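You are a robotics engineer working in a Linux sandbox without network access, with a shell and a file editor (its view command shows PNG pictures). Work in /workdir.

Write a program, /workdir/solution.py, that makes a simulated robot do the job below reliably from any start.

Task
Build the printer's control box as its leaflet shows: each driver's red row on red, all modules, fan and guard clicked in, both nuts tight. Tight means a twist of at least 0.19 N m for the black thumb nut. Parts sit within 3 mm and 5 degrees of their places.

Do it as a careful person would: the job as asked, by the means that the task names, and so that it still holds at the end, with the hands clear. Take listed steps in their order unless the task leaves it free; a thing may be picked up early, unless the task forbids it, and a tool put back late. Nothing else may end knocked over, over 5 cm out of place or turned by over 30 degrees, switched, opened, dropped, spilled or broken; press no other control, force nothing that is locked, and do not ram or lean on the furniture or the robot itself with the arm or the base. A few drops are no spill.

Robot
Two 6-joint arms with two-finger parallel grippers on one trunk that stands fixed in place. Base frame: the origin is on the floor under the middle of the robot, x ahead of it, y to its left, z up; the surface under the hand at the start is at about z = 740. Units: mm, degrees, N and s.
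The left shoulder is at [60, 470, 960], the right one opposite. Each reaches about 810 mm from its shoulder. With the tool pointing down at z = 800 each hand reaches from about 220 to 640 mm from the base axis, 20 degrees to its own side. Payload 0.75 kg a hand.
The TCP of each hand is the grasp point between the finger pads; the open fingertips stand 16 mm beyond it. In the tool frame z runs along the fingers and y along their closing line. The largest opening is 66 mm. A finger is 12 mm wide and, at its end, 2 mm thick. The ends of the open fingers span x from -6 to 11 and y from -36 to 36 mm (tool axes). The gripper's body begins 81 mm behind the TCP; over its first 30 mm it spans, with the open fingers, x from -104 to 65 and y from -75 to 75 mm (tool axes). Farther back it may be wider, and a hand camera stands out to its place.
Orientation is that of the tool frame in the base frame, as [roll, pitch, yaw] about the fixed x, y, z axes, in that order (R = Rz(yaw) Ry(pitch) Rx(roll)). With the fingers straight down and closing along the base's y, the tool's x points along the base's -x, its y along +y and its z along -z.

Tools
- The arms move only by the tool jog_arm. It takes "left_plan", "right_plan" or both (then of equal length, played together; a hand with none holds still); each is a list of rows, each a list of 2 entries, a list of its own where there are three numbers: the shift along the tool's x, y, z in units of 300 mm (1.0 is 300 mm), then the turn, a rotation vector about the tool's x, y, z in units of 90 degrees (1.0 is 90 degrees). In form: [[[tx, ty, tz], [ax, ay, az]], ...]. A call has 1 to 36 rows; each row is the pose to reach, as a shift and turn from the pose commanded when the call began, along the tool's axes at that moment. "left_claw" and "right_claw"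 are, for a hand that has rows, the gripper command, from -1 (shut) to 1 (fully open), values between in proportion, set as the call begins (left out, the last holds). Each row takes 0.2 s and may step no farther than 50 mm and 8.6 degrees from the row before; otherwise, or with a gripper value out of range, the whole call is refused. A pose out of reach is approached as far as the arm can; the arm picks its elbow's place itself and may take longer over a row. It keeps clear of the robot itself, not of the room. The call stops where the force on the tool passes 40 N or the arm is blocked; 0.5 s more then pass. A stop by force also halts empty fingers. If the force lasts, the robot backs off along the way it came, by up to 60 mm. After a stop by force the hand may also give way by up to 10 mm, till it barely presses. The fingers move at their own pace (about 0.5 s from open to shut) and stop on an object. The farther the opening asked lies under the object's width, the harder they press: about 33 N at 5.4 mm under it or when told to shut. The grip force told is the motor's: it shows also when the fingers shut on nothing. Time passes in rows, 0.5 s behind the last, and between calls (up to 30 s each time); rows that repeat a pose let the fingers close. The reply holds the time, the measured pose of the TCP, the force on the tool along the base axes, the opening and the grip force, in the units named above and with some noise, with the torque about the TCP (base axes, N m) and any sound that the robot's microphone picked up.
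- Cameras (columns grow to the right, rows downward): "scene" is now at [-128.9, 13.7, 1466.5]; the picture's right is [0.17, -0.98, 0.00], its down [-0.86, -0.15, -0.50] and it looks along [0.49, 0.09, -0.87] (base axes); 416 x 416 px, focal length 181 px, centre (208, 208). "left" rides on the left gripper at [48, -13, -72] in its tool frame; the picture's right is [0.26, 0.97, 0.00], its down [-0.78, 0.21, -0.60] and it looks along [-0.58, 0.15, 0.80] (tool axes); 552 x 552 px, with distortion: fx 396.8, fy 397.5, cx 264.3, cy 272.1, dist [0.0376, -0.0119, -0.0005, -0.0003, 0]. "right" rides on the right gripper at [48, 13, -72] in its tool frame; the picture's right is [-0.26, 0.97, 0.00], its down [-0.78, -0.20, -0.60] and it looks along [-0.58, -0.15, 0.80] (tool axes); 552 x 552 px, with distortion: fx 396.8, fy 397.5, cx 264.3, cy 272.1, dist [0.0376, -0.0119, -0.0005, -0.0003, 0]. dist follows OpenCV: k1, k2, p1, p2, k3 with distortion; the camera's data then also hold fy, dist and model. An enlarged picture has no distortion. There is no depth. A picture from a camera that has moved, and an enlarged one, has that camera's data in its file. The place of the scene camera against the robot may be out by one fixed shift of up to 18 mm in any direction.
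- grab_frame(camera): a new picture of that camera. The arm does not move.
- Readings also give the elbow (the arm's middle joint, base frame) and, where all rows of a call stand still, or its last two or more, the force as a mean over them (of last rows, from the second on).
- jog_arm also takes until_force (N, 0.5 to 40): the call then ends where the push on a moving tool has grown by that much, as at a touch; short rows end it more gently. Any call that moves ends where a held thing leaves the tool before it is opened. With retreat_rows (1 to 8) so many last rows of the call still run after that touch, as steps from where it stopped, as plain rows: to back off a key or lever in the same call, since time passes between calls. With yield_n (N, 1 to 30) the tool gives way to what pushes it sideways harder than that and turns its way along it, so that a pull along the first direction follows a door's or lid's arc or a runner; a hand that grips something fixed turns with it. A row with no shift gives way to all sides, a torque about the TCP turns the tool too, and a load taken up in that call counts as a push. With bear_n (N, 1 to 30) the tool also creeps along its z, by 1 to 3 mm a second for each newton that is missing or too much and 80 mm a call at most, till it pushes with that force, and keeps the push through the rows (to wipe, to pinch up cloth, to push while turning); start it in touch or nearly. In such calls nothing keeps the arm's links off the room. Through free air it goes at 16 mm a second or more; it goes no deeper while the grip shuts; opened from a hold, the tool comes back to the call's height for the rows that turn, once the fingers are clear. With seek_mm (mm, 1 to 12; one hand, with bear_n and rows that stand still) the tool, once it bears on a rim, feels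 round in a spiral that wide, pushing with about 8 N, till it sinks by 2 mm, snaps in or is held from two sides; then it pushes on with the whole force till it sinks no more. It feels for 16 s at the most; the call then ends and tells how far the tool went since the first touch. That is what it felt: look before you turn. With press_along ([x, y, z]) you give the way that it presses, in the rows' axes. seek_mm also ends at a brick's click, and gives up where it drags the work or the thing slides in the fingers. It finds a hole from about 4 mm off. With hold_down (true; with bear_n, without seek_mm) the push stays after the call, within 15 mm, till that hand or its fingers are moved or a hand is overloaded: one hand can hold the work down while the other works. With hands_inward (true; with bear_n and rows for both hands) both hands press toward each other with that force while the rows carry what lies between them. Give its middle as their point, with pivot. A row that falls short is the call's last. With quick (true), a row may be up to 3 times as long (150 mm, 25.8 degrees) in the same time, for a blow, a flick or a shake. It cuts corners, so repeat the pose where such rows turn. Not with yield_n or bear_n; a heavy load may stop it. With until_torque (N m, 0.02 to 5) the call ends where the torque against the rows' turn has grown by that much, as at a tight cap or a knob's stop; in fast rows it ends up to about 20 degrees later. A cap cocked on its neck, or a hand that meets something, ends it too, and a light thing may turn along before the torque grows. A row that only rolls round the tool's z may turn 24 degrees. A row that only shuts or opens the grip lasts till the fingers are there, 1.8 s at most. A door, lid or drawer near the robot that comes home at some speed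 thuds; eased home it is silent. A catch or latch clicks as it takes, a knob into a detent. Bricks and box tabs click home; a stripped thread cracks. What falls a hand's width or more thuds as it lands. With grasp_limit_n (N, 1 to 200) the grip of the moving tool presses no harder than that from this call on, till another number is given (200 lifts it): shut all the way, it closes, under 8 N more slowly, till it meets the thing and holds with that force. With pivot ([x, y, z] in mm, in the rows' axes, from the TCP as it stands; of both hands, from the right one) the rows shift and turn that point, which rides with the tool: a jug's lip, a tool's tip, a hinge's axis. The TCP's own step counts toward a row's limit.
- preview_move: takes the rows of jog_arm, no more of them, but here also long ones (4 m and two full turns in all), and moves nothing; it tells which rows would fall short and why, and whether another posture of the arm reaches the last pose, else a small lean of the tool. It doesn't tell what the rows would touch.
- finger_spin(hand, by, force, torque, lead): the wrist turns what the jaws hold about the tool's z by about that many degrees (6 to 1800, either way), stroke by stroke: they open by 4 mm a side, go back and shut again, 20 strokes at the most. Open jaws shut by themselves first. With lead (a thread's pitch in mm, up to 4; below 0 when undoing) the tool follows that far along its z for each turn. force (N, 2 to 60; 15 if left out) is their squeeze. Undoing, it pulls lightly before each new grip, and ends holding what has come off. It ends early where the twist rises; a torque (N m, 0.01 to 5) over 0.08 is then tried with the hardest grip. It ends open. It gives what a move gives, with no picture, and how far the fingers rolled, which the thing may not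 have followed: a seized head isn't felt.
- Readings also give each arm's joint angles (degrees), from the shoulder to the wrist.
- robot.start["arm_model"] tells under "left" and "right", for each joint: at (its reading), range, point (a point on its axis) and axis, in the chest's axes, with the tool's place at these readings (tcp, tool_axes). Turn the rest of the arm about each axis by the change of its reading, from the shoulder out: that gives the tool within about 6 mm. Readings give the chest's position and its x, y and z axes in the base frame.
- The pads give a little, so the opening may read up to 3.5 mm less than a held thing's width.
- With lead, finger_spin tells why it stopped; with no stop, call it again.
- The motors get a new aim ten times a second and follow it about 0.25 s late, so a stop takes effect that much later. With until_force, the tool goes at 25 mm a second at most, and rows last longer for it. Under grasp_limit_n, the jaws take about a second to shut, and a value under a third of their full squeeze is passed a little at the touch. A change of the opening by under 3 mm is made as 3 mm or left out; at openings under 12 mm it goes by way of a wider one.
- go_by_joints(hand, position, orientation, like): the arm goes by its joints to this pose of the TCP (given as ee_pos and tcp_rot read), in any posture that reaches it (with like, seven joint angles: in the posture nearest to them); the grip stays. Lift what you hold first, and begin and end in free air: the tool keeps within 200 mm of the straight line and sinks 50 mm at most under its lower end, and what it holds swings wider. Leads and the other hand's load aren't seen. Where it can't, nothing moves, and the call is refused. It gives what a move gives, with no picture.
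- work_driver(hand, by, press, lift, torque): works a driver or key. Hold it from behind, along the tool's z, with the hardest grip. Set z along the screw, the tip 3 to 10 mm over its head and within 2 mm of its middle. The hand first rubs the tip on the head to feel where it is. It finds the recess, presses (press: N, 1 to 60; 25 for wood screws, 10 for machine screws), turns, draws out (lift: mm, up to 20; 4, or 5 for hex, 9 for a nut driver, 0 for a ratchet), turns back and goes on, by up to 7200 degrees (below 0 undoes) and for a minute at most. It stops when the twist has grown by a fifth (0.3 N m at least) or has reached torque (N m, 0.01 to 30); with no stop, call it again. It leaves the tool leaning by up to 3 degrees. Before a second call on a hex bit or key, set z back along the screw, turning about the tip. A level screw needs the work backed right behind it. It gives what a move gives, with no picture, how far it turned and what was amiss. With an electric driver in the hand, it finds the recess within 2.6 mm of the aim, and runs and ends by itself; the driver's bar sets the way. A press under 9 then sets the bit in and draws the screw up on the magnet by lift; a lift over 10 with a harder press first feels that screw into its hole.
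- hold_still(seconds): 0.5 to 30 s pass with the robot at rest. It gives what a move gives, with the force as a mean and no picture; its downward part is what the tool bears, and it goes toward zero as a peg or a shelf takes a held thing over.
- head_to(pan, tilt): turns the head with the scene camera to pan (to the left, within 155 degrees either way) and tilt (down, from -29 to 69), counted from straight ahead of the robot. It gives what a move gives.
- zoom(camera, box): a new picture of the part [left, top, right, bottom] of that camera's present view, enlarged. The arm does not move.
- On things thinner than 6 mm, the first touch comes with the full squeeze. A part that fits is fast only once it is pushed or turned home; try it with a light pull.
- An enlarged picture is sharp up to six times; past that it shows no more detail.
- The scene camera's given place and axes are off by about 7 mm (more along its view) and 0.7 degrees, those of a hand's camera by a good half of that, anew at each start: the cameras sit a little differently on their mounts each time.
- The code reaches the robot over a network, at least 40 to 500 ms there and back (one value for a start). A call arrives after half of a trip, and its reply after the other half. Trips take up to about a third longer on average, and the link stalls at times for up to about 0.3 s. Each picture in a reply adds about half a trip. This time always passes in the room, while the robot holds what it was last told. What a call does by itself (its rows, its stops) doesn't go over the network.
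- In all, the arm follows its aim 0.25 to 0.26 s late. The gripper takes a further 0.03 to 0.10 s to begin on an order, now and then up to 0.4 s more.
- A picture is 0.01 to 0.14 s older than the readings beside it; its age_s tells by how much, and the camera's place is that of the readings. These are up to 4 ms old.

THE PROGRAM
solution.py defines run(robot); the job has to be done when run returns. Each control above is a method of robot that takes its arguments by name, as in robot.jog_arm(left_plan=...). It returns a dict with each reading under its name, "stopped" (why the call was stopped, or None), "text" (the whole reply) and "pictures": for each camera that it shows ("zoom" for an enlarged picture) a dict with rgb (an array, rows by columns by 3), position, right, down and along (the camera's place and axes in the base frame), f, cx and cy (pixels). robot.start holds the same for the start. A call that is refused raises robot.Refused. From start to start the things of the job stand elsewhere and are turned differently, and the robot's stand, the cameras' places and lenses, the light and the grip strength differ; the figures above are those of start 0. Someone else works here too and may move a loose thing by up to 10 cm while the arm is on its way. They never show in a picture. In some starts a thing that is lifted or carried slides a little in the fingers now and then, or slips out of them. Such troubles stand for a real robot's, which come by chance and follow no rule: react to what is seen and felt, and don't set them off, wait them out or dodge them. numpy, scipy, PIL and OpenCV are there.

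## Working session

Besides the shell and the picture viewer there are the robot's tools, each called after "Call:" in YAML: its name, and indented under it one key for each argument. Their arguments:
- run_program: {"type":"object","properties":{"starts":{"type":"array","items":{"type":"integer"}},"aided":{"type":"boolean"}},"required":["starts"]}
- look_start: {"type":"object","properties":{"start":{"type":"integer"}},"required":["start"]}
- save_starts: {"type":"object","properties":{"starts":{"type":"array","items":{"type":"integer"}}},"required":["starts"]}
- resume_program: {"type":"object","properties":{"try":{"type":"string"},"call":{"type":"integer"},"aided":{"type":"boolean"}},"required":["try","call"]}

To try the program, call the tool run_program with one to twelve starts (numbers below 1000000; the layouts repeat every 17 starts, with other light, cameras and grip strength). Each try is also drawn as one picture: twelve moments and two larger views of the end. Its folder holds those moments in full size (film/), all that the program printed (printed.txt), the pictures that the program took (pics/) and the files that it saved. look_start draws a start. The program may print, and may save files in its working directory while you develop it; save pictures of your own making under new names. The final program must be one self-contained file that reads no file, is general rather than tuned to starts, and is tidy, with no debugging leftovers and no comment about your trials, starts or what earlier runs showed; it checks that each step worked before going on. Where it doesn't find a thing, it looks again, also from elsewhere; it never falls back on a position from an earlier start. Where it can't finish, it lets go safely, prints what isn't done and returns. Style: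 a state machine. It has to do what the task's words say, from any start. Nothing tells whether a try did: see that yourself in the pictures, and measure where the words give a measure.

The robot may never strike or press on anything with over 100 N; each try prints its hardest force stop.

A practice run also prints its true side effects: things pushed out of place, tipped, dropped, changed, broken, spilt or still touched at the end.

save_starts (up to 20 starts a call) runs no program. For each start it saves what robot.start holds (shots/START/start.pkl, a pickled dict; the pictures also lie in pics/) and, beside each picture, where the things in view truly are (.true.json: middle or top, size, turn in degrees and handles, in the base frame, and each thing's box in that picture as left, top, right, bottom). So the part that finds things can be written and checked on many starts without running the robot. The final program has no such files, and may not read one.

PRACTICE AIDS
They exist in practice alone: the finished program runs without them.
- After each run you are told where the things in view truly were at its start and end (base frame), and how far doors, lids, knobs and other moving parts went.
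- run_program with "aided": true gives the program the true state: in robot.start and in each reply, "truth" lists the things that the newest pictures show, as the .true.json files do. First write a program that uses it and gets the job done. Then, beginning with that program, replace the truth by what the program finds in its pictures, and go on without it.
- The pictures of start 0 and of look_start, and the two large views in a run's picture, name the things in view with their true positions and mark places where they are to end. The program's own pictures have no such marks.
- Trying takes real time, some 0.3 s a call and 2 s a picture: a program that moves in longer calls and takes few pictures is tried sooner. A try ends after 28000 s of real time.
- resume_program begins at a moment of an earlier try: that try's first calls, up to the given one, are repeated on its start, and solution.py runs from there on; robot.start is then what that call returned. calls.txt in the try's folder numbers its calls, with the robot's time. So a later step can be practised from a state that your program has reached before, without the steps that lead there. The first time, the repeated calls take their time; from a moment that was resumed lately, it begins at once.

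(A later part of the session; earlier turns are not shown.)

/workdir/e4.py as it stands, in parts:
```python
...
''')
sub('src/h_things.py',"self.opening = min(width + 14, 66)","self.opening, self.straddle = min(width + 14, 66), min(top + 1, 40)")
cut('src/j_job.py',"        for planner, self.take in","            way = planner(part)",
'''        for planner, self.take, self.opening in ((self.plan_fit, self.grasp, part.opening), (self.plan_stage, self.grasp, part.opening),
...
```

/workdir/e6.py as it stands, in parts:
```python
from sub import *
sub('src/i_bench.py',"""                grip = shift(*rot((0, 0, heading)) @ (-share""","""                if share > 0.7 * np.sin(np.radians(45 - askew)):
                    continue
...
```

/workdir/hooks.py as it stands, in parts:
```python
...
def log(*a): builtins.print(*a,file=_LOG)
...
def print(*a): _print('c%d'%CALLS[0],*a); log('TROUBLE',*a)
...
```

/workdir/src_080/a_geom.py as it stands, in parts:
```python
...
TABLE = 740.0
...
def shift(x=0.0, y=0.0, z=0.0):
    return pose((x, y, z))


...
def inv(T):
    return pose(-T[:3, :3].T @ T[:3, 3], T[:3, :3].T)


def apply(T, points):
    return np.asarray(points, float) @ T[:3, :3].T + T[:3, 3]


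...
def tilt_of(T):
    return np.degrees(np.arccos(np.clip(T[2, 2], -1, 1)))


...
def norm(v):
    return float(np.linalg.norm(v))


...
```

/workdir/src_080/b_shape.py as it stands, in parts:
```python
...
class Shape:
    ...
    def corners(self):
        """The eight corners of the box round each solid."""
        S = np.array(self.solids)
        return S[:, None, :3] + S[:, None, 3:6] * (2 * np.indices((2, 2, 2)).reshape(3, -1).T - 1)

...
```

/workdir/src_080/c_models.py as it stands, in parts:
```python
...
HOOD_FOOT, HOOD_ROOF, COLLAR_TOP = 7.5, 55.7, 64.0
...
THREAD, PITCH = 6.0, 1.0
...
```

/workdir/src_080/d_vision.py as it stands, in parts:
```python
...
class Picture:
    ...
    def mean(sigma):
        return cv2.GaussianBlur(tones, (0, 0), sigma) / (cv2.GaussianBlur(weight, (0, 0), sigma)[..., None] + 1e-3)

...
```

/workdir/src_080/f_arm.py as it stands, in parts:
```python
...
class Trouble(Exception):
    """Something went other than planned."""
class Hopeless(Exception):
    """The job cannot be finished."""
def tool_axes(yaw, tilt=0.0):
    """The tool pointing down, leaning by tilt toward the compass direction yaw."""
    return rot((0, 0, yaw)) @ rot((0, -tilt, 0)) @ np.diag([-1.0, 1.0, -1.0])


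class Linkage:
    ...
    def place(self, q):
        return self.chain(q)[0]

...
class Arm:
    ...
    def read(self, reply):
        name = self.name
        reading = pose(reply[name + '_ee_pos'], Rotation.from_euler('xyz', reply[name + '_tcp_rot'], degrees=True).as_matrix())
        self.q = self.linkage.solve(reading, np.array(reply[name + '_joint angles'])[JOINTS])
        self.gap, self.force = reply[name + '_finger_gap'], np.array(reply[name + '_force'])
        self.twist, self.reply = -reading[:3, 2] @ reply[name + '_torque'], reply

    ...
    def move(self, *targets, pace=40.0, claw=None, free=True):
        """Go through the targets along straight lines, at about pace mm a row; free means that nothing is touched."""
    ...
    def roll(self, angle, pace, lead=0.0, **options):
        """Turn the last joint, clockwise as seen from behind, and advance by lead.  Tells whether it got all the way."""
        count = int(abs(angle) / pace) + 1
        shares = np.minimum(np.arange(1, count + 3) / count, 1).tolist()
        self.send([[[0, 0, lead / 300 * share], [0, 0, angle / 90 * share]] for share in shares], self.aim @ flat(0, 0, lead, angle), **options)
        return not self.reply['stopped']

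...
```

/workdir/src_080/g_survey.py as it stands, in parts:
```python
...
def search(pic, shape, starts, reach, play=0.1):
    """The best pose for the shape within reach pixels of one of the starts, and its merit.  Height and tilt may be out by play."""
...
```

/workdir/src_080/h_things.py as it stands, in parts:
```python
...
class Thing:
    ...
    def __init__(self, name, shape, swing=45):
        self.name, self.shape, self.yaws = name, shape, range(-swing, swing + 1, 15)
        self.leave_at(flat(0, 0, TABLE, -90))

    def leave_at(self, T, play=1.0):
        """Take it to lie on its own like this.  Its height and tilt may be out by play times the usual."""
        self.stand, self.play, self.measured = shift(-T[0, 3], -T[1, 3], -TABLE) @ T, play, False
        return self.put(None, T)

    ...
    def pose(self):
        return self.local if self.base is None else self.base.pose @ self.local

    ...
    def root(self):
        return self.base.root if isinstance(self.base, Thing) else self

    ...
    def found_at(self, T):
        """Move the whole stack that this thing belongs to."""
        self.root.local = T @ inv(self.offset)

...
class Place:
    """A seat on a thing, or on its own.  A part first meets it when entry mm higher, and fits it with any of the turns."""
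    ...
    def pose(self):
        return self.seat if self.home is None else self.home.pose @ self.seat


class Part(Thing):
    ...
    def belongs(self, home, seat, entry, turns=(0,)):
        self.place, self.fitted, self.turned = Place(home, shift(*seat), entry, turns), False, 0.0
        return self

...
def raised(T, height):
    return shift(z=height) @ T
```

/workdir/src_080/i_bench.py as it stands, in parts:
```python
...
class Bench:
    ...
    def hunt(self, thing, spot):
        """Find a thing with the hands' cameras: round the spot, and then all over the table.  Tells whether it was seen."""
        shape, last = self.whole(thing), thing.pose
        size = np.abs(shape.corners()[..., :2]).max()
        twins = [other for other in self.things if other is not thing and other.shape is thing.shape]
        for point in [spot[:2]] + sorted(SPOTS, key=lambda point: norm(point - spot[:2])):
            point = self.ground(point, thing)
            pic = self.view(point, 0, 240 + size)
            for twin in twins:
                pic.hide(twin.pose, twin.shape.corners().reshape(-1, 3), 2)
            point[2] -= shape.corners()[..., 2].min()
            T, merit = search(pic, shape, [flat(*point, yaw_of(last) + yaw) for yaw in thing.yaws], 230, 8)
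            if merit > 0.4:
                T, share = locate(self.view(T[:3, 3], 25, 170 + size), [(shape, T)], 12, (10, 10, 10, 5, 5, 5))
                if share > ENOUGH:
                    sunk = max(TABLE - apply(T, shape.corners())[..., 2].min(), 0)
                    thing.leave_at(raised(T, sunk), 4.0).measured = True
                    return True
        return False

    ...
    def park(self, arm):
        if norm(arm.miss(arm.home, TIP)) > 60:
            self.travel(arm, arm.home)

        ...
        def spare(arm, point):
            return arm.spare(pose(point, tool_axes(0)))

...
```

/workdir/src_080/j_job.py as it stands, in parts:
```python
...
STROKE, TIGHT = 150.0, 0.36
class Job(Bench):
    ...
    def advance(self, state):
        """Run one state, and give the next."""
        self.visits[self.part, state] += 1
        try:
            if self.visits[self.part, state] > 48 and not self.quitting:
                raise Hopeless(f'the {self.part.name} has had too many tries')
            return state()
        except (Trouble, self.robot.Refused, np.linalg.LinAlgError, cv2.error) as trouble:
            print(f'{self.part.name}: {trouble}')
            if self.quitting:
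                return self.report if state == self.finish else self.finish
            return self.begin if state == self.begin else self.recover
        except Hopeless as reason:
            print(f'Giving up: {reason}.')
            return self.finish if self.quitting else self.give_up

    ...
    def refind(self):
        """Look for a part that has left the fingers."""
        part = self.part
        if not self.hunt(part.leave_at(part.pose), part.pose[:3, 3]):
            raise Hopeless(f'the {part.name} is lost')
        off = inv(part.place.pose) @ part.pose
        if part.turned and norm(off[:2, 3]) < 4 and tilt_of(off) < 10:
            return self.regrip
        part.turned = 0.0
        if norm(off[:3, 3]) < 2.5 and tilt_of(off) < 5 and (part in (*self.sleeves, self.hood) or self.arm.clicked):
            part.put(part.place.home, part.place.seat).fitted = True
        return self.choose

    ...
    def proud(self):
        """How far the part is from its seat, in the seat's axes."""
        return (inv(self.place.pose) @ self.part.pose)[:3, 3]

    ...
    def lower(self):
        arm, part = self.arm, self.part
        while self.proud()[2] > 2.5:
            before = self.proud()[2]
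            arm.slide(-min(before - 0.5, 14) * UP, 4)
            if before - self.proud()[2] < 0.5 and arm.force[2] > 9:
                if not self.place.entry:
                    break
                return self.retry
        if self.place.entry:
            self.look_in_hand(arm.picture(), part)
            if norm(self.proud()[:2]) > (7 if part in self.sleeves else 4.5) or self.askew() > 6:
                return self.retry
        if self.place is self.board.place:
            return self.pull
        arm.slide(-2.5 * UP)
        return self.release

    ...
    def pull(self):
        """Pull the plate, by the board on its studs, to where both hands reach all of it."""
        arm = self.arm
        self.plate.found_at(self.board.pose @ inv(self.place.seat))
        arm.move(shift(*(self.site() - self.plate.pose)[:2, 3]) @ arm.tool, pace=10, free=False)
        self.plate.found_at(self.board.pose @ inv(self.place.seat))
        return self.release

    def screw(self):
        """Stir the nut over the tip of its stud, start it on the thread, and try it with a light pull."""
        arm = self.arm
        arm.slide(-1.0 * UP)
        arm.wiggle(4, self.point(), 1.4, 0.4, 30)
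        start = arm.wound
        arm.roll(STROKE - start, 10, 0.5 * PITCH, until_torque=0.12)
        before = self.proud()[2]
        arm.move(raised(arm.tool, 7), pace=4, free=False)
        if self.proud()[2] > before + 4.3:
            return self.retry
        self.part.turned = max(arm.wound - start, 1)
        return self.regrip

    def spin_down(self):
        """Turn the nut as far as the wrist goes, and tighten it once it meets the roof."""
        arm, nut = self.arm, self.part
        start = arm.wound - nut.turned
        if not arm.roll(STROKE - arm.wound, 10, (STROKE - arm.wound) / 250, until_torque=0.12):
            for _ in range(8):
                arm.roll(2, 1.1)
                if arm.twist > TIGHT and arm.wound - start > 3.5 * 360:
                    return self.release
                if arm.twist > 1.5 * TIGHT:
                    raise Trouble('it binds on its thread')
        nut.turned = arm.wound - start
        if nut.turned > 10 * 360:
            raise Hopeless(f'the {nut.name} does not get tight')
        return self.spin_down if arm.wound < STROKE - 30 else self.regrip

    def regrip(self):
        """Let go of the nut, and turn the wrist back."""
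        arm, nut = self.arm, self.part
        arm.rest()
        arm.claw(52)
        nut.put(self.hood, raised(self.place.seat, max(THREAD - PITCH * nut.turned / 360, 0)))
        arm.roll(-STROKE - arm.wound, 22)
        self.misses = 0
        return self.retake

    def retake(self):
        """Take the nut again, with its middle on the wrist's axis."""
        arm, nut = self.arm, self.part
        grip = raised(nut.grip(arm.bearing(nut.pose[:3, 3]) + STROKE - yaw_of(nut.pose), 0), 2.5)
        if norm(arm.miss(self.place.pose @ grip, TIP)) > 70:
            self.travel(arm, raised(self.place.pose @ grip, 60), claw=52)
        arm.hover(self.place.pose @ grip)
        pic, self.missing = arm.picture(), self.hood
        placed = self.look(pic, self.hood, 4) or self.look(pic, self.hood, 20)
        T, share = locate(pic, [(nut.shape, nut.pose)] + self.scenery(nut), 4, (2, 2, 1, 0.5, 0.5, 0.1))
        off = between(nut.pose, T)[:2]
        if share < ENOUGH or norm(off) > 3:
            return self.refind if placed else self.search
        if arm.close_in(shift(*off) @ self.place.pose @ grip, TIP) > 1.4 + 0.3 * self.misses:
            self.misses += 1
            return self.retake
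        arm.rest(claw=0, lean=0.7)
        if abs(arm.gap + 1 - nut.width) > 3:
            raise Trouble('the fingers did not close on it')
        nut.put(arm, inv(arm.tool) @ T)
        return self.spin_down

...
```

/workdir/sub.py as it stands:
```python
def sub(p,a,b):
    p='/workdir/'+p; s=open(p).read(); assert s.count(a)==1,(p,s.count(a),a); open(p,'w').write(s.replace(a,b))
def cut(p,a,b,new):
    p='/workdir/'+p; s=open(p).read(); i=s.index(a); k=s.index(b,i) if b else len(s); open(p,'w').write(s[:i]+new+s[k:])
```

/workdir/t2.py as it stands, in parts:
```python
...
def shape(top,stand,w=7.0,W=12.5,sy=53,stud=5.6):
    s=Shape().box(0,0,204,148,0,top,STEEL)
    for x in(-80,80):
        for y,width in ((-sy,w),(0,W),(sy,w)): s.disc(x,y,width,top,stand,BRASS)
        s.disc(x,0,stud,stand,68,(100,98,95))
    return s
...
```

```bash
cd /workdir && grep -n "c85[0-9] \|c86[0-9] " runs/080_start165/log.txt | head -3; awk '/c84[5-9] /{f=1} f{print} /c885 /{exit}' runs/080_start165/log.txt | cut -c1-200 | head -90
```

```text
1372: c850 r slide [ 0.    1.52 -1.65] F[-4. -8.  3.] gap 52.4/0
1373: c851 r slide [1.   3.35 0.02] F[ -8. -15.   2.] gap 52.4/0
1374: c851 r close_in miss [0.64 1.27 1.11] askew [ 2.03 -0.96  1.43] F[ -8. -15.   2.] gap 52.4/0
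 c845 r roll -300.1280422806434 q -150.5 twist -0.04 F[-0. -1. -5.] gap 52.4/0
== state retake at call 845
-- retake right nut  
 c846 r move err [ 0.69  3.48 10.85  1.2  -0.86  1.18] F[ -7. -13.   1.] gap 52.4/0
   v304 c847 look doubt 4 share 0.63 moved [ 0.1  -0.89 -0.    0.66  0.43 -0.32] 0.5s
   v305 c847 retake doubt 4 share 0.56 moved [-0.03 -0.5   0.02 -0.2   0.2  -0.01] 0.7s
 c848 r slide [ -2.23   0.6  -21.72] F[2. 3. 4.] gap 52.4/0
 c849 r slide [ -3.27  -0.82 -10.76] F[2. 2. 5.] gap 52.4/0
 c850 r slide [ 0.    1.52 -1.65] F[-4. -8.  3.] gap 52.4/0
 c851 r slide [1.   3.35 0.02] F[ -8. -15.   2.] gap 52.4/0
 c851 r close_in miss [0.64 1.27 1.11] askew [ 2.03 -0.96  1.43] F[ -8. -15.   2.] gap 52.4/0
 c852 r rest  F[4. 7. 6.] gap 25.1/27
-- spin_down right nut  
   <853 jog_arm> stopped in row 2 (right hand): the torque grew by the amount asked; the commanded pose is now the measured one
 c853 r roll 301.6373858852631 proud [ 0.96 -0.79 -0.4 ] q -148.1 twist -0.24 F[-6. -7. -2.] gap 25.3/26
 c854 r roll 2 proud [ 0.95 -0.66 -0.49] q -148.5 twist 0.11 F[3. 8. 5.] gap 25.1/26
 c855 r roll 2 proud [ 0.85 -0.55 -0.38] q -147.3 twist 0.26 F[1. 3. 1.] gap 25.1/27
 c856 r roll 2 proud [ 0.7  -0.41 -0.47] q -145.2 twist 0.23 F[2. 4. 1.] gap 25.1/27
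 c857 r roll 2 proud [ 0.9  -0.89 -0.39] q -142.7 twist 0.15 F[-5. -9. -2.] gap 24.8/27
 c858 r roll 2 proud [ 0.75 -0.76 -0.48] q -140.7 twist 0.19 F[1. 4. 1.] gap 24.6/26
 c859 r roll 2 proud [ 0.72 -0.76 -0.39] q -138.8 twist 0.21 F[-5. -8. -4.] gap 24.6/26
 c860 r roll 2 proud [ 0.66 -0.74 -0.59] q -137.4 twist 0.29 F[0. 0. 0.] gap 24.6/25
 c861 r roll 2 proud [ 0.73 -0.94 -0.5 ] q -135.5 twist 0.36 F[0. 1. 1.] gap 24.6/26
-- spin_down right nut  
   <862 jog_arm> stopped in row 12 (right hand): the held thing left the tool; the commanded pose is now the measured one
 c862 r roll 285.50657306604484 proud [-5.1  -4.34  2.41] q -40.0 twist 0.05 F[3. 6. 1.] gap 0.0/19
TROUBLE right nut: the right arm was stopped in row 12 (right hand): the held thing left the tool; the commanded pose is now the measured one
== state recover at call 862
-- recover right nut  
 c863 r rest  proud [-5.05 -4.71  2.61] F[ 2.  4. -6.] gap 0.0/20
 c864 r claw 39.4 proud [-5.07 -4.58  2.92] F[2. 6. 1.] gap 39.1/0
 c865 r move err [ 1.35  2.75 11.36  1.25 -0.67  0.11] proud [-8.94 -3.5  59.27] F[ 0. -1. -7.] gap 39.1/0
== state regrip at call 865
-- regrip right nut  
 c866 r rest  proud [-9.36 -3.49 59.98] F[-1. -4. -3.] gap 39.1/0
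 c867 r claw 52 proud [-9.34 -3.45 59.99] F[ 2.  2. -0.] gap 52.0/0
 c868 r roll -110.2590550114738 q -149.5 twist -0.06 F[ 0.  0. -0.] gap 52.0/0
== state retake at call 868
-- retake right nut  
 c869 r move err [-3.19  0.93 -0.58 -0.08 -0.03  0.26] F[ -7. -11.   2.] gap 52.0/0
   v306 c870 look doubt 4 share 0.16 moved [ 3.17 -2.81  1.53 -0.57  0.01 -0.57] 0.3s
   v307 c870 look doubt 20 share 0.65 moved [  0.7  -15.93   0.71   1.39   0.46  -1.73] 0.4s
   v308 c870 retake doubt 4 share 0.50 moved [ 0.31 -0.21  0.58 -0.48 -0.1  -0.01] 0.5s
 c871 r slide [  0.84 -12.5  -10.71] F[4. 7. 2.] gap 52.0/0
 c872 r slide [-0.38  0.23 -2.25] F[2. 4. 2.] gap 52.0/0
 c873 r slide [-0.85  1.59 -4.68] F[2. 0. 4.] gap 52.0/0
 c874 r slide [-1.72  1.2  -6.36] F[2. 2. 4.] gap 52.0/0
 c874 r close_in miss [-0.98 -0.26 -3.09] askew [-0.23 -0.45  2.11] F[2. 2. 4.] gap 52.0/0
 c875 r rest  F[-7. -9. -4.] gap 24.8/26
-- spin_down right nut  
   <876 jog_arm> stopped in row 2 (right hand): the torque grew by the amount asked; the commanded pose is now the measured one
 c876 r roll 301.48333687388083 proud [ 0.47 -0.42  0.37] q -148.3 twist -0.30 F[1. 3. 0.] gap 25.1/26
 c877 r roll 2 proud [ 0.5  -0.32  0.38] q -148.2 twist 0.15 F[ 1.  1. -0.] gap 24.8/27
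 c878 r roll 2 proud [ 0.39 -0.12  0.28] q -147.0 twist 0.31 F[5. 7. 3.] gap 24.8/28
 c879 r roll 2 proud [ 0.57 -0.53  0.37] q -144.4 twist 0.23 F[-3. -6. -3.] gap 24.8/26
 c880 r roll 2 proud [ 0.54 -0.64  0.37] q -142.9 twist 0.20 F[1. 2. 2.] gap 24.8/27
 c881 r roll 2 proud [ 0.85 -0.93  0.16] q -140.3 twist 0.13 F[2. 2. 2.] gap 24.6/27
 c882 r roll 2 proud [ 0.87 -0.97  0.15] q -138.5 twist 0.15 F[ 1.  3. -0.] gap 24.6/28
 c883 r roll 2 proud [ 0.76 -0.63  0.16] q -136.5 twist 0.17 F[1. 3. 0.] gap 24.4/27
 c884 r roll 2 proud [ 0.63 -0.74  0.16] q -135.2 twist 0.26 F[1. 2. 1.] gap 24.4/27
-- spin_down right nut  
   <885 jog_arm> stopped in row 17 (right hand): the torque grew by the amount asked; the commanded pose is now the measured one
 c885 r roll 285.1771039125234 proud [ 6.66 -5.46  0.48] q 17.7 twist -0.09 F[ 0. -1.  6.] gap 21.2/26
```

```bash
cd /workdir && awk '/c885 /{f=1} f{print} /-- choose/{if(f)exit}' runs/080_start165/log.txt | cut -c1-200 | head -90; echo; awk '/c815 /{f=1} f{print} /c845 /{exit}' runs/080_start165/log.txt | cut -c1-200 | grep -v slide | head -50; ls runs/080_start165 runs/080_start165/film; tail -30 runs/080_start165/printed.txt | cut -c1-250
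```

```text
 c885 r roll 285.1771039125234 proud [ 6.66 -5.46  0.48] q 17.7 twist -0.09 F[ 0. -1.  6.] gap 21.2/26
 c886 r roll 2 proud [ 7.68 -6.92  0.65] q 18.3 twist 0.08 F[ -7. -11.   2.] gap 19.3/27
 c887 r roll 2 proud [ 7.74 -7.34  0.64] q 20.4 twist 0.04 F[-4. -2.  6.] gap 18.9/27
 c888 r roll 2 proud [ 7.64 -7.66  0.53] q 22.3 twist 0.06 F[-2. -4.  5.] gap 18.4/27
 c889 r roll 2 proud [ 7.68 -8.06  0.53] q 24.2 twist 0.16 F[-6. -7.  5.] gap 17.9/27
 c890 r roll 2 proud [ 7.89 -8.25  0.63] q 25.5 twist 0.37 F[-5. -7.  6.] gap 17.7/26
-- release right nut  
 c891 r rest  proud [ 8.11 -8.12  0.63] F[-1. -4. -9.] gap 17.7/27
 c892 r claw 39.4 proud [ 7.79 -8.78  0.72] F[3. 6. 1.] gap 39.6/0
 c893 r move err [ 4.07  2.46  9.57  1.58 -1.09  0.74] F[ 6. 11. -3.] gap 39.6/0
== state choose at call 893
-- choose right nut  @4313s

 c815 r move err [ 1.09 -0.74  1.19  0.06 -0.04 -0.01] F[ -6. -12.   2.] gap 52.4/0
   v300 c816 look doubt 4 share 0.70 moved [-0.25 -0.23  0.45  1.19  0.53  0.08] 0.3s
   v301 c816 retake doubt 4 share 0.56 moved [ 0.03 -0.19  0.1  -0.08  0.06  0.01] 0.6s
 c820 r close_in miss [-0.06  0.2   0.21] askew [ 0.16 -0.01 -0.08] F[ -7. -12.   2.] gap 52.4/0
 c821 r rest  F[2. 4. 3.] gap 24.4/27
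-- spin_down right nut  
 c822 r roll 300.70877724304046 proud [0.52 0.24 0.73] q 149.4 twist 0.08 F[1. 1. 4.] gap 24.4/26
== state regrip at call 822
-- regrip right nut  
 c823 r rest  proud [0.52 0.14 0.63] F[-2. -3. -5.] gap 24.4/27
 c824 r claw 52 proud [ 0.96 -0.08  0.82] F[-3. -6. -2.] gap 52.4/0
 c825 r roll -299.53897767960757 q -149.8 twist -0.02 F[ 2. -0. -1.] gap 52.4/0
== state retake at call 825
-- retake right nut  
 c826 r move err [-1.04  0.83  0.15 -0.04  0.09 -0.13] F[ -6. -12.   2.] gap 52.4/0
   v302 c827 look doubt 4 share 0.69 moved [ 0.09 -0.59  0.41  1.09  0.53 -0.  ] 0.3s
   v303 c827 retake doubt 4 share 0.56 moved [-0.01 -0.21  0.06 -0.06  0.1   0.01] 0.5s
 c831 r close_in miss [ 0.53  0.49 -0.87] askew [ 0.12  0.02 -0.12] F[ -5. -11.   2.] gap 52.4/0
 c832 r rest  F[-3. -6.  2.] gap 24.4/27
-- spin_down right nut  
   <833 jog_arm> stopped in row 22 (right hand): the torque grew by the amount asked; the commanded pose is now the measured one
 c833 r roll 300.6213754885475 proud [-0.19  0.61  0.49] q 48.1 twist -0.14 F[2. 6. 1.] gap 24.4/27
 c834 r roll 2 proud [-0.16  0.68  0.49] q 48.3 twist 0.19 F[4. 6. 3.] gap 24.4/27
 c835 r roll 2 proud [-0.22  0.68  0.4 ] q 50.2 twist 0.23 F[4. 7. 2.] gap 24.4/27
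 c836 r roll 2 proud [-0.16  0.57  0.49] q 52.4 twist 0.15 F[-3. -6. -4.] gap 24.4/27
 c837 r roll 2 proud [-0.22  0.67  0.4 ] q 54.0 twist 0.26 F[4. 6. 2.] gap 24.4/27
 c838 r roll 2 proud [-0.19  0.67  0.4 ] q 56.1 twist 0.30 F[3. 7. 2.] gap 24.4/27
 c839 r roll 2 proud [-0.15  0.64  0.41] q 58.0 twist 0.30 F[4. 6. 1.] gap 24.4/27
 c840 r roll 2 proud [-0.18  0.64  0.4 ] q 59.9 twist 0.23 F[-3. -6. -2.] gap 24.4/27
 c841 r roll 2 proud [-0.15  0.65  0.41] q 61.7 twist 0.33 F[4. 8. 3.] gap 24.4/27
-- spin_down right nut  
 c842 r roll 88.28540548443894 proud [-4.09 -0.08  0.42] q 150.5 twist 0.21 F[-3. -2. -3.] gap 24.6/27
== state regrip at call 842
-- regrip right nut  
 c843 r rest  proud [-4.32 -0.19  0.32] F[ -1.  -0. -12.] gap 24.4/27
 c844 r claw 52 proud [-3.94 -0.52  0.49] F[-4. -8. -1.] gap 52.4/0
 c845 r roll -300.1280422806434 q -150.5 twist -0.04 F[-0. -1. -5.] gap 52.4/0
runs/080_start165:
calls.txt
film
film.png
log.txt
pics
printed.txt
solution.py
state_111.pkl
state_112.pkl
state_124.pkl
state_132.pkl
state_140.pkl
state_154.pkl
state_166.pkl
state_180.pkl
state_192.pkl
state_206.pkl
state_218.pkl
state_226.pkl
state_240.pkl
state_252.pkl
state_265.pkl
state_277.pkl
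state_290.pkl
state_302.pkl
state_310.pkl
state_323.pkl
state_335.pkl
state_349.pkl
state_361.pkl
state_376.pkl
state_388.pkl
state_402.pkl
state_414.pkl
state_428.pkl
state_440.pkl
state_448.pkl
state_461.pkl
state_473.pkl
state_491.pkl
state_503.pkl
state_521.pkl
state_524.pkl
state_535.pkl
state_543.pkl
state_553.pkl
state_570.pkl
state_571.pkl
state_573.pkl
state_584.pkl
state_594.pkl
state_595.pkl
state_607.pkl
state_613.pkl
state_617.pkl
state_620.pkl
state_628.pkl
state_631.pkl
state_639.pkl
state_642.pkl
state_650.pkl
state_653.pkl
state_661.pkl
state_664.pkl
state_672.pkl
state_675.pkl
state_683.pkl
state_686.pkl
state_70.pkl
state_700.pkl
state_701.pkl
state_712.pkl
state_72.pkl
state_722.pkl
state_734.pkl
state_740.pkl
state_744.pkl
state_747.pkl
state_753.pkl
state_761.pkl
state_764.pkl
state_772.pkl
state_775.pkl
state_783.pkl
state_786.pkl
state_794.pkl
state_797.pkl
state_805.pkl
state_808.pkl
state_814.pkl
state_822.pkl
state_825.pkl
state_83.pkl
state_842.pkl
state_845.pkl
state_862.pkl
state_865.pkl
state_868.pkl
state_893.pkl
state_894.pkl
state_906.pkl
state_91.pkl
state_923.pkl
state_925.pkl
state_937.pkl
state_947.pkl
state_959.pkl
state_975.pkl
v000.jpg
v001.jpg
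v002.jpg
v003.jpg
v004.jpg
v005.jpg
v006.jpg
v007.jpg
v008.jpg
v009.jpg
v010.jpg
v011.jpg
v012.jpg
v013.jpg
v014.jpg
v015.jpg
v016.jpg
v017.jpg
v018.jpg
v019.jpg
v020.jpg
v021.jpg
v022.jpg
v023.jpg
v024.jpg
v025.jpg
v026.jpg
v027.jpg
v028.jpg
v029.jpg
v030.jpg
v031.jpg
v032.jpg
v033.jpg
v034.jpg
v035.jpg
v036.jpg
v037.jpg
v038.jpg
v039.jpg
v040.jpg
v041.jpg
v042.jpg
v043.jpg
v044.jpg
v045.jpg
v046.jpg
v047.jpg
v048.jpg
v049.jpg
v050.jpg
v051.jpg
v052.jpg
v053.jpg
v054.jpg
v055.jpg
v056.jpg
v057.jpg
v058.jpg
v059.jpg
v060.jpg
v061.jpg
v062.jpg
v063.jpg
v064.jpg
v065.jpg
v066.jpg
v067.jpg
v068.jpg
v069.jpg
v070.jpg
v071.jpg
v072.jpg
v073.jpg
v074.jpg
v075.jpg
v076.jpg
v077.jpg
v078.jpg
v079.jpg
v080.jpg
v081.jpg
v082.jpg
v083.jpg
v084.jpg
v085.jpg
v086.jpg
v087.jpg
v088.jpg
v089.jpg
v090.jpg
v091.jpg
v092.jpg
v093.jpg
v094.jpg
v095.jpg
v096.jpg
v097.jpg
v098.jpg
v099.jpg
v100.jpg
v101.jpg
v102.jpg
v103.jpg
v104.jpg
v105.jpg
v106.jpg
v107.jpg
v108.jpg
v109.jpg
v110.jpg
v111.jpg
v112.jpg
v113.jpg
v114.jpg
v115.jpg
v116.jpg
v117.jpg
v118.jpg
v119.jpg
v120.jpg
v121.jpg
v122.jpg
v123.jpg
v124.jpg
v125.jpg
v126.jpg
v127.jpg
v128.jpg
v129.jpg
v130.jpg
v131.jpg
v132.jpg
v133.jpg
v134.jpg
v135.jpg
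v136.jpg
v137.jpg
v138.jpg
v139.jpg
v140.jpg
v141.jpg
v142.jpg
v143.jpg
v144.jpg
v145.jpg
v146.jpg
v147.jpg
v148.jpg
v149.jpg
v150.jpg
v151.jpg
v152.jpg
v153.jpg
v154.jpg
v155.jpg
v156.jpg
v157.jpg
v158.jpg
v159.jpg
v160.jpg
v161.jpg
v162.jpg
v163.jpg
v164.jpg
v165.jpg
v166.jpg
v167.jpg
v168.jpg
v169.jpg
v170.jpg
v171.jpg
v172.jpg
v173.jpg
v174.jpg
v175.jpg
v176.jpg
v177.jpg
v178.jpg
v179.jpg
v180.jpg
v181.jpg
v182.jpg
v183.jpg
v184.jpg
v185.jpg
v186.jpg
v187.jpg
v188.jpg
v189.jpg
v190.jpg
v191.jpg
v192.jpg
v193.jpg
v194.jpg
v195.jpg
v196.jpg
v197.jpg
v198.jpg
v199.jpg
v200.jpg
v201.jpg
v202.jpg
v203.jpg
v204.jpg
v205.jpg
v206.jpg
v207.jpg
v208.jpg
v209.jpg
v210.jpg
v211.jpg
v212.jpg
v213.jpg
v214.jpg
v215.jpg
v216.jpg
v217.jpg
v218.jpg
v219.jpg
v220.jpg
v221.jpg
v222.jpg
v223.jpg
v224.jpg
v225.jpg
v226.jpg
v227.jpg
v228.jpg
v229.jpg
v230.jpg
v231.jpg
v232.jpg
v233.jpg
v234.jpg
v235.jpg
v236.jpg
v237.jpg
v238.jpg
v239.jpg
v240.jpg
v241.jpg
v242.jpg
v243.jpg
v244.jpg
v245.jpg
v246.jpg
v247.jpg
v248.jpg
v249.jpg
v250.jpg
v251.jpg
v252.jpg
v253.jpg
v254.jpg
v255.jpg
v256.jpg
v257.jpg
v258.jpg
v259.jpg
v260.jpg
v261.jpg
v262.jpg
v263.jpg
v264.jpg
v265.jpg
v266.jpg
v267.jpg
v268.jpg
v269.jpg
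v270.jpg
v271.jpg
v272.jpg
v273.jpg
v274.jpg
v275.jpg
v276.jpg
v277.jpg
v278.jpg
v279.jpg
v280.jpg
v281.jpg
v282.jpg
v283.jpg
v284.jpg
v285.jpg
v286.jpg
v287.jpg
v288.jpg
v289.jpg
v290.jpg
v291.jpg
v292.jpg
v293.jpg
v294.jpg
v295.jpg
v296.jpg
v297.jpg
v298.jpg
v299.jpg
v300.jpg
v301.jpg
v302.jpg
v303.jpg
v304.jpg
v305.jpg
v306.jpg
v307.jpg
v308.jpg
v309.jpg
v310.jpg
v311.jpg
v312.jpg
v313.jpg
v314.jpg
v315.jpg
v316.jpg
v317.jpg
v318.jpg
v319.jpg
v320.jpg
v321.jpg
v322.jpg
v323.jpg
v324.jpg
v325.jpg
v326.jpg
v327.jpg
v328.jpg
v329.jpg
v330.jpg
v331.jpg
v332.jpg
v333.jpg
v334.jpg
v335.jpg

runs/080_start165/film:
00_0s.png
01_58s.png
02_114s.png
03_195s.png
04_310s.png
05_477s.png
06_735s.png
07_909s.png
08_1124s.png
09_1386s.png
10_1712s.png
11_1994s.png
c862 right nut: the right arm was stopped in row 12 (right hand): the held thing left the tool; the commanded pose is now the measured one
c978 The control box is built.
done 4704s
```

```bash
cd /workdir && cat > p5.py <<'EOF'
import re,sys,glob
import numpy as np
free=[]
for d in sorted(glob.glob('runs/07[67]_*')+glob.glob('runs/080_*')):
    try: L=open(d+'/log.txt').read().split('\n')
    except: continue
    cur=None;out={}
    for i,l in enumerate(L):
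        if l.startswith('-- spin_down'): cur=l.split()[2]
        elif l.startswith('--'): cur=None
        m=re.search(r' ([lr]) roll (\S+) .* q (\S+) twist (\S+) F\[([^\]]*)\] gap (\S+)/(\S+)',l)
        if cur and m:
            o=out.setdefault(cur,[])
            stopped=L[i-1].strip().startswith('<')
            if m.group(2)=='2': o.append('%d'%round(100*float(m.group(4))))
            elif stopped: o.append('|S g%s'%m.group(7))
            else: o.append('f%d'%round(100*float(m.group(4)))); free.append(float(m.group(4)))
    for k,v in out.items(): print(d[5:],k[0],' '.join(v))
print(np.mean(free),np.std(free))
EOF
python p5.py
```

```text
076_start129 l f8 f2 f3 f-2 f-3 f-2 |S g29 9 34 40
076_start129 r f8 f3 f13 f4 f12 f7 |S g29 12 23 24 28 28 31 29 34 f30 |S g29 30 38
076_start130 l f9 f5 f12 f7 f12 f9 |S g33 15 30 39
076_start130 r f1 f12 f8 f11 f3 f6 |S g33 27 28 30 31 32 38
076_start131 l f-1 f8 f1 f0 f1 f11 |S g30 18 28 29 30 34 33 34 37
076_start131 r f7 f5 f10 f10 f1 f4 |S g29 18 23 27 25 23 27 31 32 f25 |S g28 11 35 47
076_start132 l f9 f9 f12 f3 f3 f6 |S g33 17 35 38
076_start132 r f5 f4 f4 f5 f7 f7 |S g33 16 25 23 27 31 31 35 37
076_start133 l f-1 f5 f-1 f3 f14 f12 |S g33 14 25 19 27 24 33 34 34 f39 |S g33 29 31 44
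076_start133 r f-1 f8 f1 f1 f8 f4 |S g32 20 29 27 33 36 37
076_start134 l f7 f2 f11 f5 f-4 f11 |S g28 4 32 34 31 46
076_start134 r f3 f8 f10 f5 f5 f5 |S g28 19 26 24 28 25 31 31 35 f47 |S g28 19 41
076_start135 l f10 f1 f2 f6 f4 f-1 |S g33 10 22 30 43
076_start135 r f3 f1 f3 f4 f3 f2 |S g33 17 30 26 29 26 30 26 22 |S g32 21 45
076_start136 l f7 f14 f8 f10 f1 f9 |S g33 19 25 32 30 45
076_start136 r f7 f6 f6 f6 f7 f8 |S g33 16 14 16 19 20 23 28 34 |S g33 24 48
076_start137 l f11 f14 f9 f4 f6 f4 |S g32 18 19 34 18 35 37
076_start137 r f3 f7 f2 f8 f6 f7 |S g32 16 21 24 21 32 30 30 27 |S g31 24 43
076_start138 l f1 f2 f3 f9 f3 f1 |S g28 19 21 30 33 37
076_start138 r f9 f4 f8 f10 f6 f5 |S g28 19 18 20 32 37
076_start139 l f15 f-2 f0 f7 f7 f-1 |S g33 9 29 44
076_start139 r f10 f9 f5 f1 f5 f0 |S g34 14 19 17 20 29 30 25 36 f39 |S g33 28 33 31 32 27 17 15 16 |S g33 31 50
076_start140 l f8 f7 f-2 f-2 f5 f-1 |S g30 5 31 40
076_start140 r f0 f1 f0 f0 f0 f3 |S g29 13 13 13 21 14 28 29 22 |S g28 12 30 37
077_start141 l f6 f4 f8 f11 f9 f12 |S g32 6 28 33 38
077_start141 r f8 f5 f6 f4 f0 f8 |S g32 12 16 12 21 19 23 28 25 |S g33 26 46
077_start142 l f12 f2 f14 f12 f1 f4 |S g33 6 34 44
077_start142 r f6 f10 f6 f5 f4 f7 |S g33 21 20 33 24 36
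077_start143 l f-1 f11 f6 f5 f12 f4 |S g33 17 29 43
077_start143 r f6 f7 f7 f4 f2 f1 |S g32 17 19 26 20 21 28 34 33 f37 |S g33 6 34 44
077_start144 l f7 f5 f4 f7 f10 f1 |S g33 18 24 21 25 28 40
077_start144 r f4 f5 f7 f11 f9 f8 |S g33 14 13 15 23 18 14 27 22 |S g33 19 39
077_start145 l f8 f8 f6 f9 f2 f2 |S g29 15 30 29 32 37
077_start145 r f6 f6 f6 f4 f9 f4 |S g29 20 17 25 21 24 28 25 32 f36 |S g29 24 46
077_start146 l f5 f2 f2 f7 f0 f3 |S g33 15 37
077_start146 r f0 f-2 f3 f3 f8 f3 |S g33 16 24 23 28 30 32 34 37
077_start147 l f5 f7 f-2 f9 f2 f13 |S g33 8 28 34 38
077_start147 r f10 f8 f9 f9 f6 f9 |S g33 19 28 41
077_start148 l f3 f11 f4 f9 f-1 f7 |S g30 21 37
077_start148 r f6 f-1 f7 f8 f3 f2 |S g30 13 26 23 17 29 29 27 22 |S g30 41
077_start149 l f11 f14 f11 f8 f1 f7 |S g31 17 33 37
077_start149 r f1 f1 f4 f6 f1 f6 |S g30 10 30 38
077_start150 l f3 f9 f2 f5 f-2 f13 |S g28 16 35 43
077_start150 r f3 f11 f3 f8 f3 f3 |S g28 22 17 32 36 32 33 32 29 |S g27 23 43
077_start151 l f15 f5 f6 f15 f3 f8 |S g33 5 29 25 16 37
077_start151 r f4 f3 f1 f3 f10 f3 |S g33 24 31 28 34 32 37
077_start152 l f11 f7 f6 f1 f7 f11 |S g33 15 27 32 29 34 32 31 37
077_start152 r f6 f7 f6 f5 f1 f2 |S g33 17 19 20 24 26 27 25 23 |S g33 10 46
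080_start165 l f-2 f13 f0 f4 f6 f3 |S g27 5 32 44
080_start165 r f5 f5 f9 f7 f1 f8 |S g27 19 23 15 26 30 30 23 33 f21 |S g26 11 26 23 15 19 21 29 36 |S g19 |S g26 15 31 23 20 13 15 17 26 |S g26 8 4 6 16 37
080_start166 l f-1 f1 f1 f2 f5 f2 |S g29 15 31 34 36
080_start167 l f4 f1 f6 f10 f2 f9 |S g33 11 32 33 37
080_start167 r f2 f15 f15 f6 f3 f3 |S g33 24 16 21 24 27 22 31 26 f32 |S g33 34 45
080_start168 l f0 f5 f5 f8 f-5 f14 |S g33 8 13 21 26 28 35 38
080_start168 r f2 f8 f9 f7 f8 f2 |S g33 13 15 19 21 23 27 28 32 f-5 |S g33 19 34 38
080_start169 l f2 f2 f1 f0 f0 f-1 |S g32 8 20 25 36
080_start169 r f12 f9 f0 f5 f3 f11 |S g32 17 25 27 28 29 26 33 39
080_start170 l f6 f9 f9 f9 f6 f10 |S g33 19 18 23 33 29 37
080_start170 r f4 f5 f4 f0 f7 f14 |S g33 19 29 28 33 36
080_start171 l f6 f6 f4 f7 f3 f10 |S g32 20 43
080_start171 r f6 f4 f5 f5 f5 f6 |S g32 22 25 25 32 26 34 36
080_start172 l f13 f5 f9 f7 f6 f6 |S g28 7 30 42
080_start172 r f9 f0 f7 f4 f10 f3 |S g28 17 19 30 23 27 38
080_start173 l f0 f2 f11 f7 f11 f-1 |S g28 6 36
080_start173 r f4 f2 f4 f8 f-2 f7 |S g27 21 20 20 19 25 27 33 40
080_start174 l f-4 f-5 f13 f6 f1 f-1 |S g30 18 35 37
080_start174 r f9 f2 f3 f4 f-1 f3 |S g30 19 22 25 28 24 22 23 33 f12 |S g30 23 35 39
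080_start175 l f5 f9 f1 f1 f6 f9 |S g33 10 34 40
080_start175 r f2 f7 f10 f10 f12 f5 |S g33 22 29 26 34 33 36 38
080_start176 l f4 f-1 f3 f14 f4 f2 |S g28 8 27 37
080_start176 r f8 f2 f10 f7 f8 f9 |S g28 20 26 34 28 31 35 19 30 f27 |S g28 11 42
0.05995433789954338 0.059160780209295605
```

```bash
cd /workdir && for d in runs/0[5-8]*; do n=$(grep "^-- recover" $d/log.txt 2>/dev/null | sort | uniq -c | sort -rn | head -1); b=$(grep -c "is built" $d/printed.txt); [ -n "$n" ] && echo "$d built=$b $n"; done | awk '$3>=2' | head -40; cat hooks.py | head -120; cat B
```

```text
runs/054_start1 built=0       5 -- recover left nut  
runs/055_start1 built=0      12 -- recover right nut  
runs/056_start28 built=0       9 -- recover right sleeve  
runs/060_start103 built=0       9 -- recover hood  
runs/062_start111 built=0      25 -- recover yellow fuse  
runs/080_start166 built=0      49 -- recover right nut  

# ======== development hooks (not part of the final program)
import pickle,io,os,sys,time
np.set_printoptions(precision=2,suppress=True,linewidth=200)
SHOTS=[]; CALLS=[0]; TRUTH=[]; JOB=[None]; FOCUS=[]
_LOG=open('log.txt','w',buffering=1)
import builtins
def log(*a): builtins.print(*a,file=_LOG)
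class Counting:
    def __init__(s,r): s.__dict__['r']=r
    def __getattr__(s,k):
        v=getattr(s.r,k)
        if k in('start','Refused') or not callable(v): return v
        def f(**a):
            CALLS[0]+=1; r=v(**a)
            extra=[l for l in r['text'].split('\n') if not l.startswith(('time_s','left_','right_','chest','head pan','left joints','right joints','stops so far'))]
            if k!='zoom' and extra: log('   <%d %s>'%(CALLS[0],k),' | '.join(extra)[:700])
            if 'truth' in r: TRUTH[:]=r['truth']
            return r
        return f
def draw(pic,things,im=None,col=(0,255,255)):
    if im is None: im=pic.rgb.copy(); im[pic.clear==0,2]|=48
    try:
        P=visible_edges(pic,things,4)[0]
        for u in pic.project(things[0][1],P): im[int(round(u[1])),int(round(u[0]))]=col
    except Exception as e: pass
    return im
def keep(im,text=''):
    im=np.ascontiguousarray(im); cv2.putText(im,'%d c%d %s'%(len(SHOTS),CALLS[0],text),(3,14),0,.5,(255,255,0),1)
    cv2.imwrite('v%03d.jpg'%len(SHOTS),im[...,::-1],[1,93]); SHOTS.append(1); return len(SHOTS)-1
_locate=locate
def locate(pic,things,doubt,spread,*a,**k):
    t0=time.time(); T,s=_locate(pic,things,doubt,spread,*a,**k); t0=time.time()-t0
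    n=keep(draw(pic,[(things[0][0],T)]+list(things[1:])),'%.2f'%s)
    log('   v%d c%d %s doubt %g share %.2f moved'%(n,CALLS[0],sys._getframe(1).f_code.co_name,doubt,s),between(things[0][1],T),'%.1fs'%t0)
    return T,s
def _wrap(name):
    f=getattr(Arm,name)
    def g(s,*a,**k):
        try: return f(s,*a,**k)
        finally:
            held=[t for t in JOB[0].things if t.base is s] if JOB[0] else []
            x=''
            if name=='move': x='err %s'%between(a[-1],s.tool)
            elif name=='close_in': FOCUS[:]=a; x='miss %s askew %s'%(s.miss(*a[:2]),between(a[0],s.tool)[3:])
            elif a: x=str(a[0])
            if held and JOB[0].place and norm(JOB[0].proud())<80: x+=' proud %s'%JOB[0].proud()
            if name=='roll': x+=' q %.1f twist %.2f'%(s.q[5],s.twist)
            log(' c%d %s %s %s F%s gap %.1f/%.0f'%(CALLS[0],s.name[0],name,x,np.round(s.force,0),s.gap,s.reply[s.name+'_grip_force']))
    setattr(Arm,name,g)
for _n in ('wiggle','move','slide','roll','close_in','rest','claw'): _wrap(_n)
_GL={}
def _globals():
    if not _GL:
        for k,m in enumerate(MODULES): _GL['m%d'%k]=m
        _GL.update(DRIVER=DRIVER,TERMINAL=TERMINAL,SLEEVE=SLEEVE,NUT=NUT)
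        for k,v in list(globals().items()):
            if isinstance(v,type) and v.__module__==__name__: _GL['c'+k]=v
    return _GL
def save_state(job,name):
    class P(pickle.Pickler):
        def persistent_id(s,o):
            if isinstance(o,Counting): return 'robot'
            for k,v in _globals().items():
                if o is v: return k
    with open('state_%d.pkl'%CALLS[0],'wb') as f: P(f).dump((job,CALLS[0]))
    log('== state',name,'at call',CALLS[0])
def load_state(path,robot):
    class U(pickle.Unpickler):
        def persistent_load(s,k): return robot if k=='robot' else _globals()[k]
    job,CALLS[0]=U(open(path,'rb')).load(); JOB[0]=job; return job

def snapshot(job):
    for a in job.arms: keep(a.picture().rgb.copy(),a.name)
    for a in job.arms: job.park(a)
    keep(job.overview().rgb.copy())
_print=builtins.print
def print(*a): _print('c%d'%CALLS[0],*a); log('TROUBLE',*a)
def drive(job,state,until=None):
    t0=time.time()
    while state:
        n=state.__name__
        if n in('choose','offer','approach','screw','recover','search','refind','regrip','retake'): job._next=n; save_state(job,n)
        name=job.part.name
        log('--',n,name, '%s tilt %.0f %s'%(job.arm.name[0],180-tilt_of(job.grip),'' if job.place is job.part.place else 'stage' if job.place else 'fetch') if n=='approach' else '','@%.0fs'%(time.time()-t0) if n=='choose' else '')
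        if until and until(job,n): return
        if n=='give_up':
            try: keep(job.arm.picture().rgb.copy())
            except Exception: pass
            if job.part in job.modules and not job.holding():
                job.arm.claw(66); job.park(job.arm); keep(job.overview().rgb.copy())
                job.part.fitted=True; job.things.remove(job.part); job.part.put(None,shift(0,0,0)); state=job.choose; continue
        state=job.advance(state)
    _print('done %.0fs'%(time.time()-t0))
_search=search
def search(pic,shape,starts,reach,play=0.1):
    t0=time.time(); T,m=_search(pic,shape,starts,reach,play)
    log('   search merit %.2f'%m, None if T is None else (T[:3,3],round(yaw_of(T)),round(tilt_of(T))),'%.1fs'%(time.time()-t0)); return T,m
def UPGRADE(j):
    "bring a job pickled by an older source up to date"
    if not hasattr(j,'take'): j.take=j.grasp if j.place else j.fetch
    if not hasattr(j,'opening'): j.opening=j.part.opening if j.place else 66
    for t in j.parts: t.straddle=min(t.top-1.5,40)
    if not hasattr(j,'searches'): j.searches=collections.Counter()
    for t in j.things:
        if np.ndim(t.stand)==0:
            t.stand=shift(z=t.stand); t.play=1.0; t.yaws=range(-45,46,15)
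    for t in j.nuts: t.shape=NUT; t.yaws=[0]
    for t in j.sleeves: t.shape=SLEEVE; t.yaws=[0]
    for t in j.modules: t.yaws=range(-180,181,15)
    for t in j.modules[-2:]: t.shape=TERMINAL
    j.things[0].shape=stand_shape(); j.fan.floor=12.5
#!/bin/bash
# B RUN CALL [extra python]  -> resume build ; B -> fresh build
cd /workdir
if [ -z "$1" ] || [ "$1" = "-" ]; then (cat src/*.py hooks.py; echo "$2"; echo "def run(robot):
    job=JOB[0]=Job(Counting(robot)); drive(job,job.begin,globals().get('UNTIL'))") > solution.py
else (cat src/*.py hooks.py; echo "RESUME=('$( [ -d runs/$1 ] && echo $1 || basename $(ls -d runs/$1*|tail -1))',$2)"; echo "$3"; cat x9.py) > solution.py; fi
python -c "import solution" && rm -f log.txt
```

```bash
cd /workdir && cat x9.py && cat > e1.py <<'EOF'
from sub import *
J='src/j_job.py'
sub(J,"""            if self.visits[self.part, state] > 48 and not self.quitting:""",
"""            if self.visits[self.part, state] > (12 if state == self.recover else 48) and not self.quitting:""")
sub(J,'''        """Look for a part that has left the fingers."""
        part = self.part
        if not self.hunt(part.leave_at(part.pose), part.pose[:3, 3]):
            raise Hopeless(f'the {part.name} is lost')
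        off = inv(part.place.pose) @ part.pose
        if part.turned and norm(off[:2, 3]) < 4 and tilt_of(off) < 10:
            return self.regrip
''','''        """Look for a part that has left the fingers.  A nut that stands on its stud may have taken the thread, and stays there."""
        part = self.part
        if not self.hunt(part.leave_at(part.pose), part.pose[:3, 3]):
            raise Hopeless(f'the {part.name} is lost')
        if part in self.nuts and part.pose[2, 3] > TABLE + HOOD_ROOF:
            self.hunt(self.hood, self.hood.pose[:3, 3])
        off = inv(part.place.pose) @ part.pose
        if part in self.nuts and norm(off[:2, 3]) < 8 and tilt_of(off) < 15:
            self.place, part.turned = part.place, max(part.turned, 1)
            return self.regrip
''')
sub(J,'''        """Stir the nut over the tip of its stud, start it on the thread, and try it with a light pull."""''',
'''        """Stir the nut over the tip of its stud and start it.  It has the thread if it has sunk, or if it bears a light pull."""''')
sub(J,'''        before = self.proud()[2]
        arm.move(raised(arm.tool, 7), pace=4, free=False)
        if self.proud()[2] > before + 4.3:
            return self.retry
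''','''        before = self.proud()[2]
        arm.move(raised(arm.tool, 7), pace=4, free=False)
        if before > THREAD + 1.5 and self.proud()[2] > before + 4.3:
            return self.retry
''')
cut(J,'''    def spin_down(self):''','''    def regrip(self):''','''    def spin_down(self):
        """Turn the nut as far as the wrist goes, or till it meets the roof."""
        arm, nut = self.arm, self.part
        start = arm.wound
        free = arm.roll(STROKE - start, 10, (STROKE - start) / 250, until_torque=0.12)
        nut.turned += max(arm.wound - start, 0)
        if nut.turned > 10 * 360:
            raise Hopeless(f'the {nut.name} does not get tight')
        return self.regrip if free else self.tighten

    def tighten(self):
        """Turn on in small steps.  The twist reads high by the wrist's friction, so it is taken well past what is asked."""
        arm, nut = self.arm, self.part
        enough = max(TIGHT - 0.02 * max(self.visits[nut, self.tighten] - 2, 0), 0.3)
        for _ in range(8):
            arm.roll(2, 1.1)
            if arm.twist > enough and nut.turned > 3.5 * 360:
                return self.release
            if arm.twist > 1.5 * TIGHT:
                raise Trouble('it binds on its thread')
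        return self.regrip

''')
sub(J,'''        """Take the nut again, with its middle on the wrist's axis."""
        arm, nut = self.arm, self.part
''','''        """Take the nut again, with its middle on the wrist's axis; with the other hand, if the box has moved out of reach."""
        nut, upright = self.part, pose(self.part.pose[:3, 3], tool_axes(0))
        nearest = max(self.arms, key=lambda arm: arm.spare(upright))
        if self.arm.spare(upright) < -5 and nearest is not self.arm:
            self.park(self.arm)
            self.arm = nearest
        arm = self.arm
''')
I='src/i_bench.py'
sub(I,'''                    sunk = max(TABLE - apply(T, shape.corners())[..., 2].min(), 0)
                    thing.leave_at(raised(T, sunk), 4.0).measured = True
                    return True
''','''                    if thing.fitted:
                        thing.found_at(T)
                    else:
                        thing.leave_at(raised(T, max(TABLE - apply(T, shape.corners())[..., 2].min(), 0)), 4.0)
                    thing.root.measured = True
                    return True
''')
H='src/h_things.py'
sub(H,"""        self.name, self.shape, self.yaws = name, shape, range(-swing, swing + 1, 15)""","""        self.name, self.shape, self.yaws, self.fitted = name, shape, range(-swing, swing + 1, 15), False""")
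sub(H,"""        self.place, self.fitted, self.turned = Place(home, shift(*seat), entry, turns), False, 0.0""","""        self.place, self.turned = Place(home, shift(*seat), entry, turns), 0.0""")
EOF
python e1.py; grep -n "HOOD_ROOF\b" src/c_models.py | head -3; grep -n "HOOD_FOOT" src/c_models.py | head -2; cat sub.py; grep -n "def hunt" -A28 src/i_bench.py
```

```text
def run(robot):
    job=load_state('/workdir/runs/%s/state_%d.pkl'%RESUME,Counting(robot))
    UPGRADE(job)
    if 'PATCH' in globals(): PATCH(job)
    drive(job,getattr(job,job._next),globals().get('UNTIL'))
12:HOOD_FOOT, HOOD_ROOF, COLLAR_TOP = 7.5, 55.7, 64.0
29:    shape = Shape().box(0, 0, 200, 144, 0, HOOD_ROOF, ORANGE).frame(0, 0, 45.4, 45.4, 2.3, HOOD_ROOF, COLLAR_TOP, ORANGE)
31:        shape.disc(x, 0, width, HOOD_ROOF, HOOD_ROOF + 0.02, HOLE)
12:HOOD_FOOT, HOOD_ROOF, COLLAR_TOP = 7.5, 55.7, 64.0
def sub(p,a,b):
    p='/workdir/'+p; s=open(p).read(); assert s.count(a)==1,(p,s.count(a),a); open(p,'w').write(s.replace(a,b))
def cut(p,a,b,new):
    p='/workdir/'+p; s=open(p).read(); i=s.index(a); k=s.index(b,i) if b else len(s); open(p,'w').write(s[:i]+new+s[k:])
146:    def hunt(self, thing, spot):
147-        """Find a thing with the hands' cameras: round the spot, and then all over the table.  Tells whether it was seen."""
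148-        shape, last = self.whole(thing), thing.pose
149-        size = np.abs(shape.corners()[..., :2]).max()
150-        twins = [other for other in self.things if other is not thing and other.shape is thing.shape]
151-        for point in [spot[:2]] + sorted(SPOTS, key=lambda point: norm(point - spot[:2])):
152-            point = self.ground(point, thing)
153-            pic = self.view(point, 0, 240 + size)
154-            for twin in twins:
155-                pic.hide(twin.pose, twin.shape.corners().reshape(-1, 3), 2)
156-            point[2] -= shape.corners()[..., 2].min()
157-            T, merit = search(pic, shape, [flat(*point, yaw_of(last) + yaw) for yaw in thing.yaws], 230, 8)
158-            if merit > 0.4:
159-                T, share = locate(self.view(T[:3, 3], 25, 170 + size), [(shape, T)], 12, (10, 10, 10, 5, 5, 5))
160-                if share > ENOUGH:
161-                    if thing.fitted:
162-                        thing.found_at(T)
163-                    else:
164-                        thing.leave_at(raised(T, max(TABLE - apply(T, shape.corners())[..., 2].min(), 0)), 4.0)
165-                    thing.root.measured = True
166-                    return True
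167-        return False
168-
169-    def calibrate(self):
170-        """Learn how the cameras sit on the hands, and where the hands truly are for their readings."""
171-        sightings = []
172-        rough = {thing: thing.pose for thing in (self.board, self.holder, self.plate)}
173-        for arm, own in ((self.left, self.board), (self.right, self.holder)):
174-            shots = []
```

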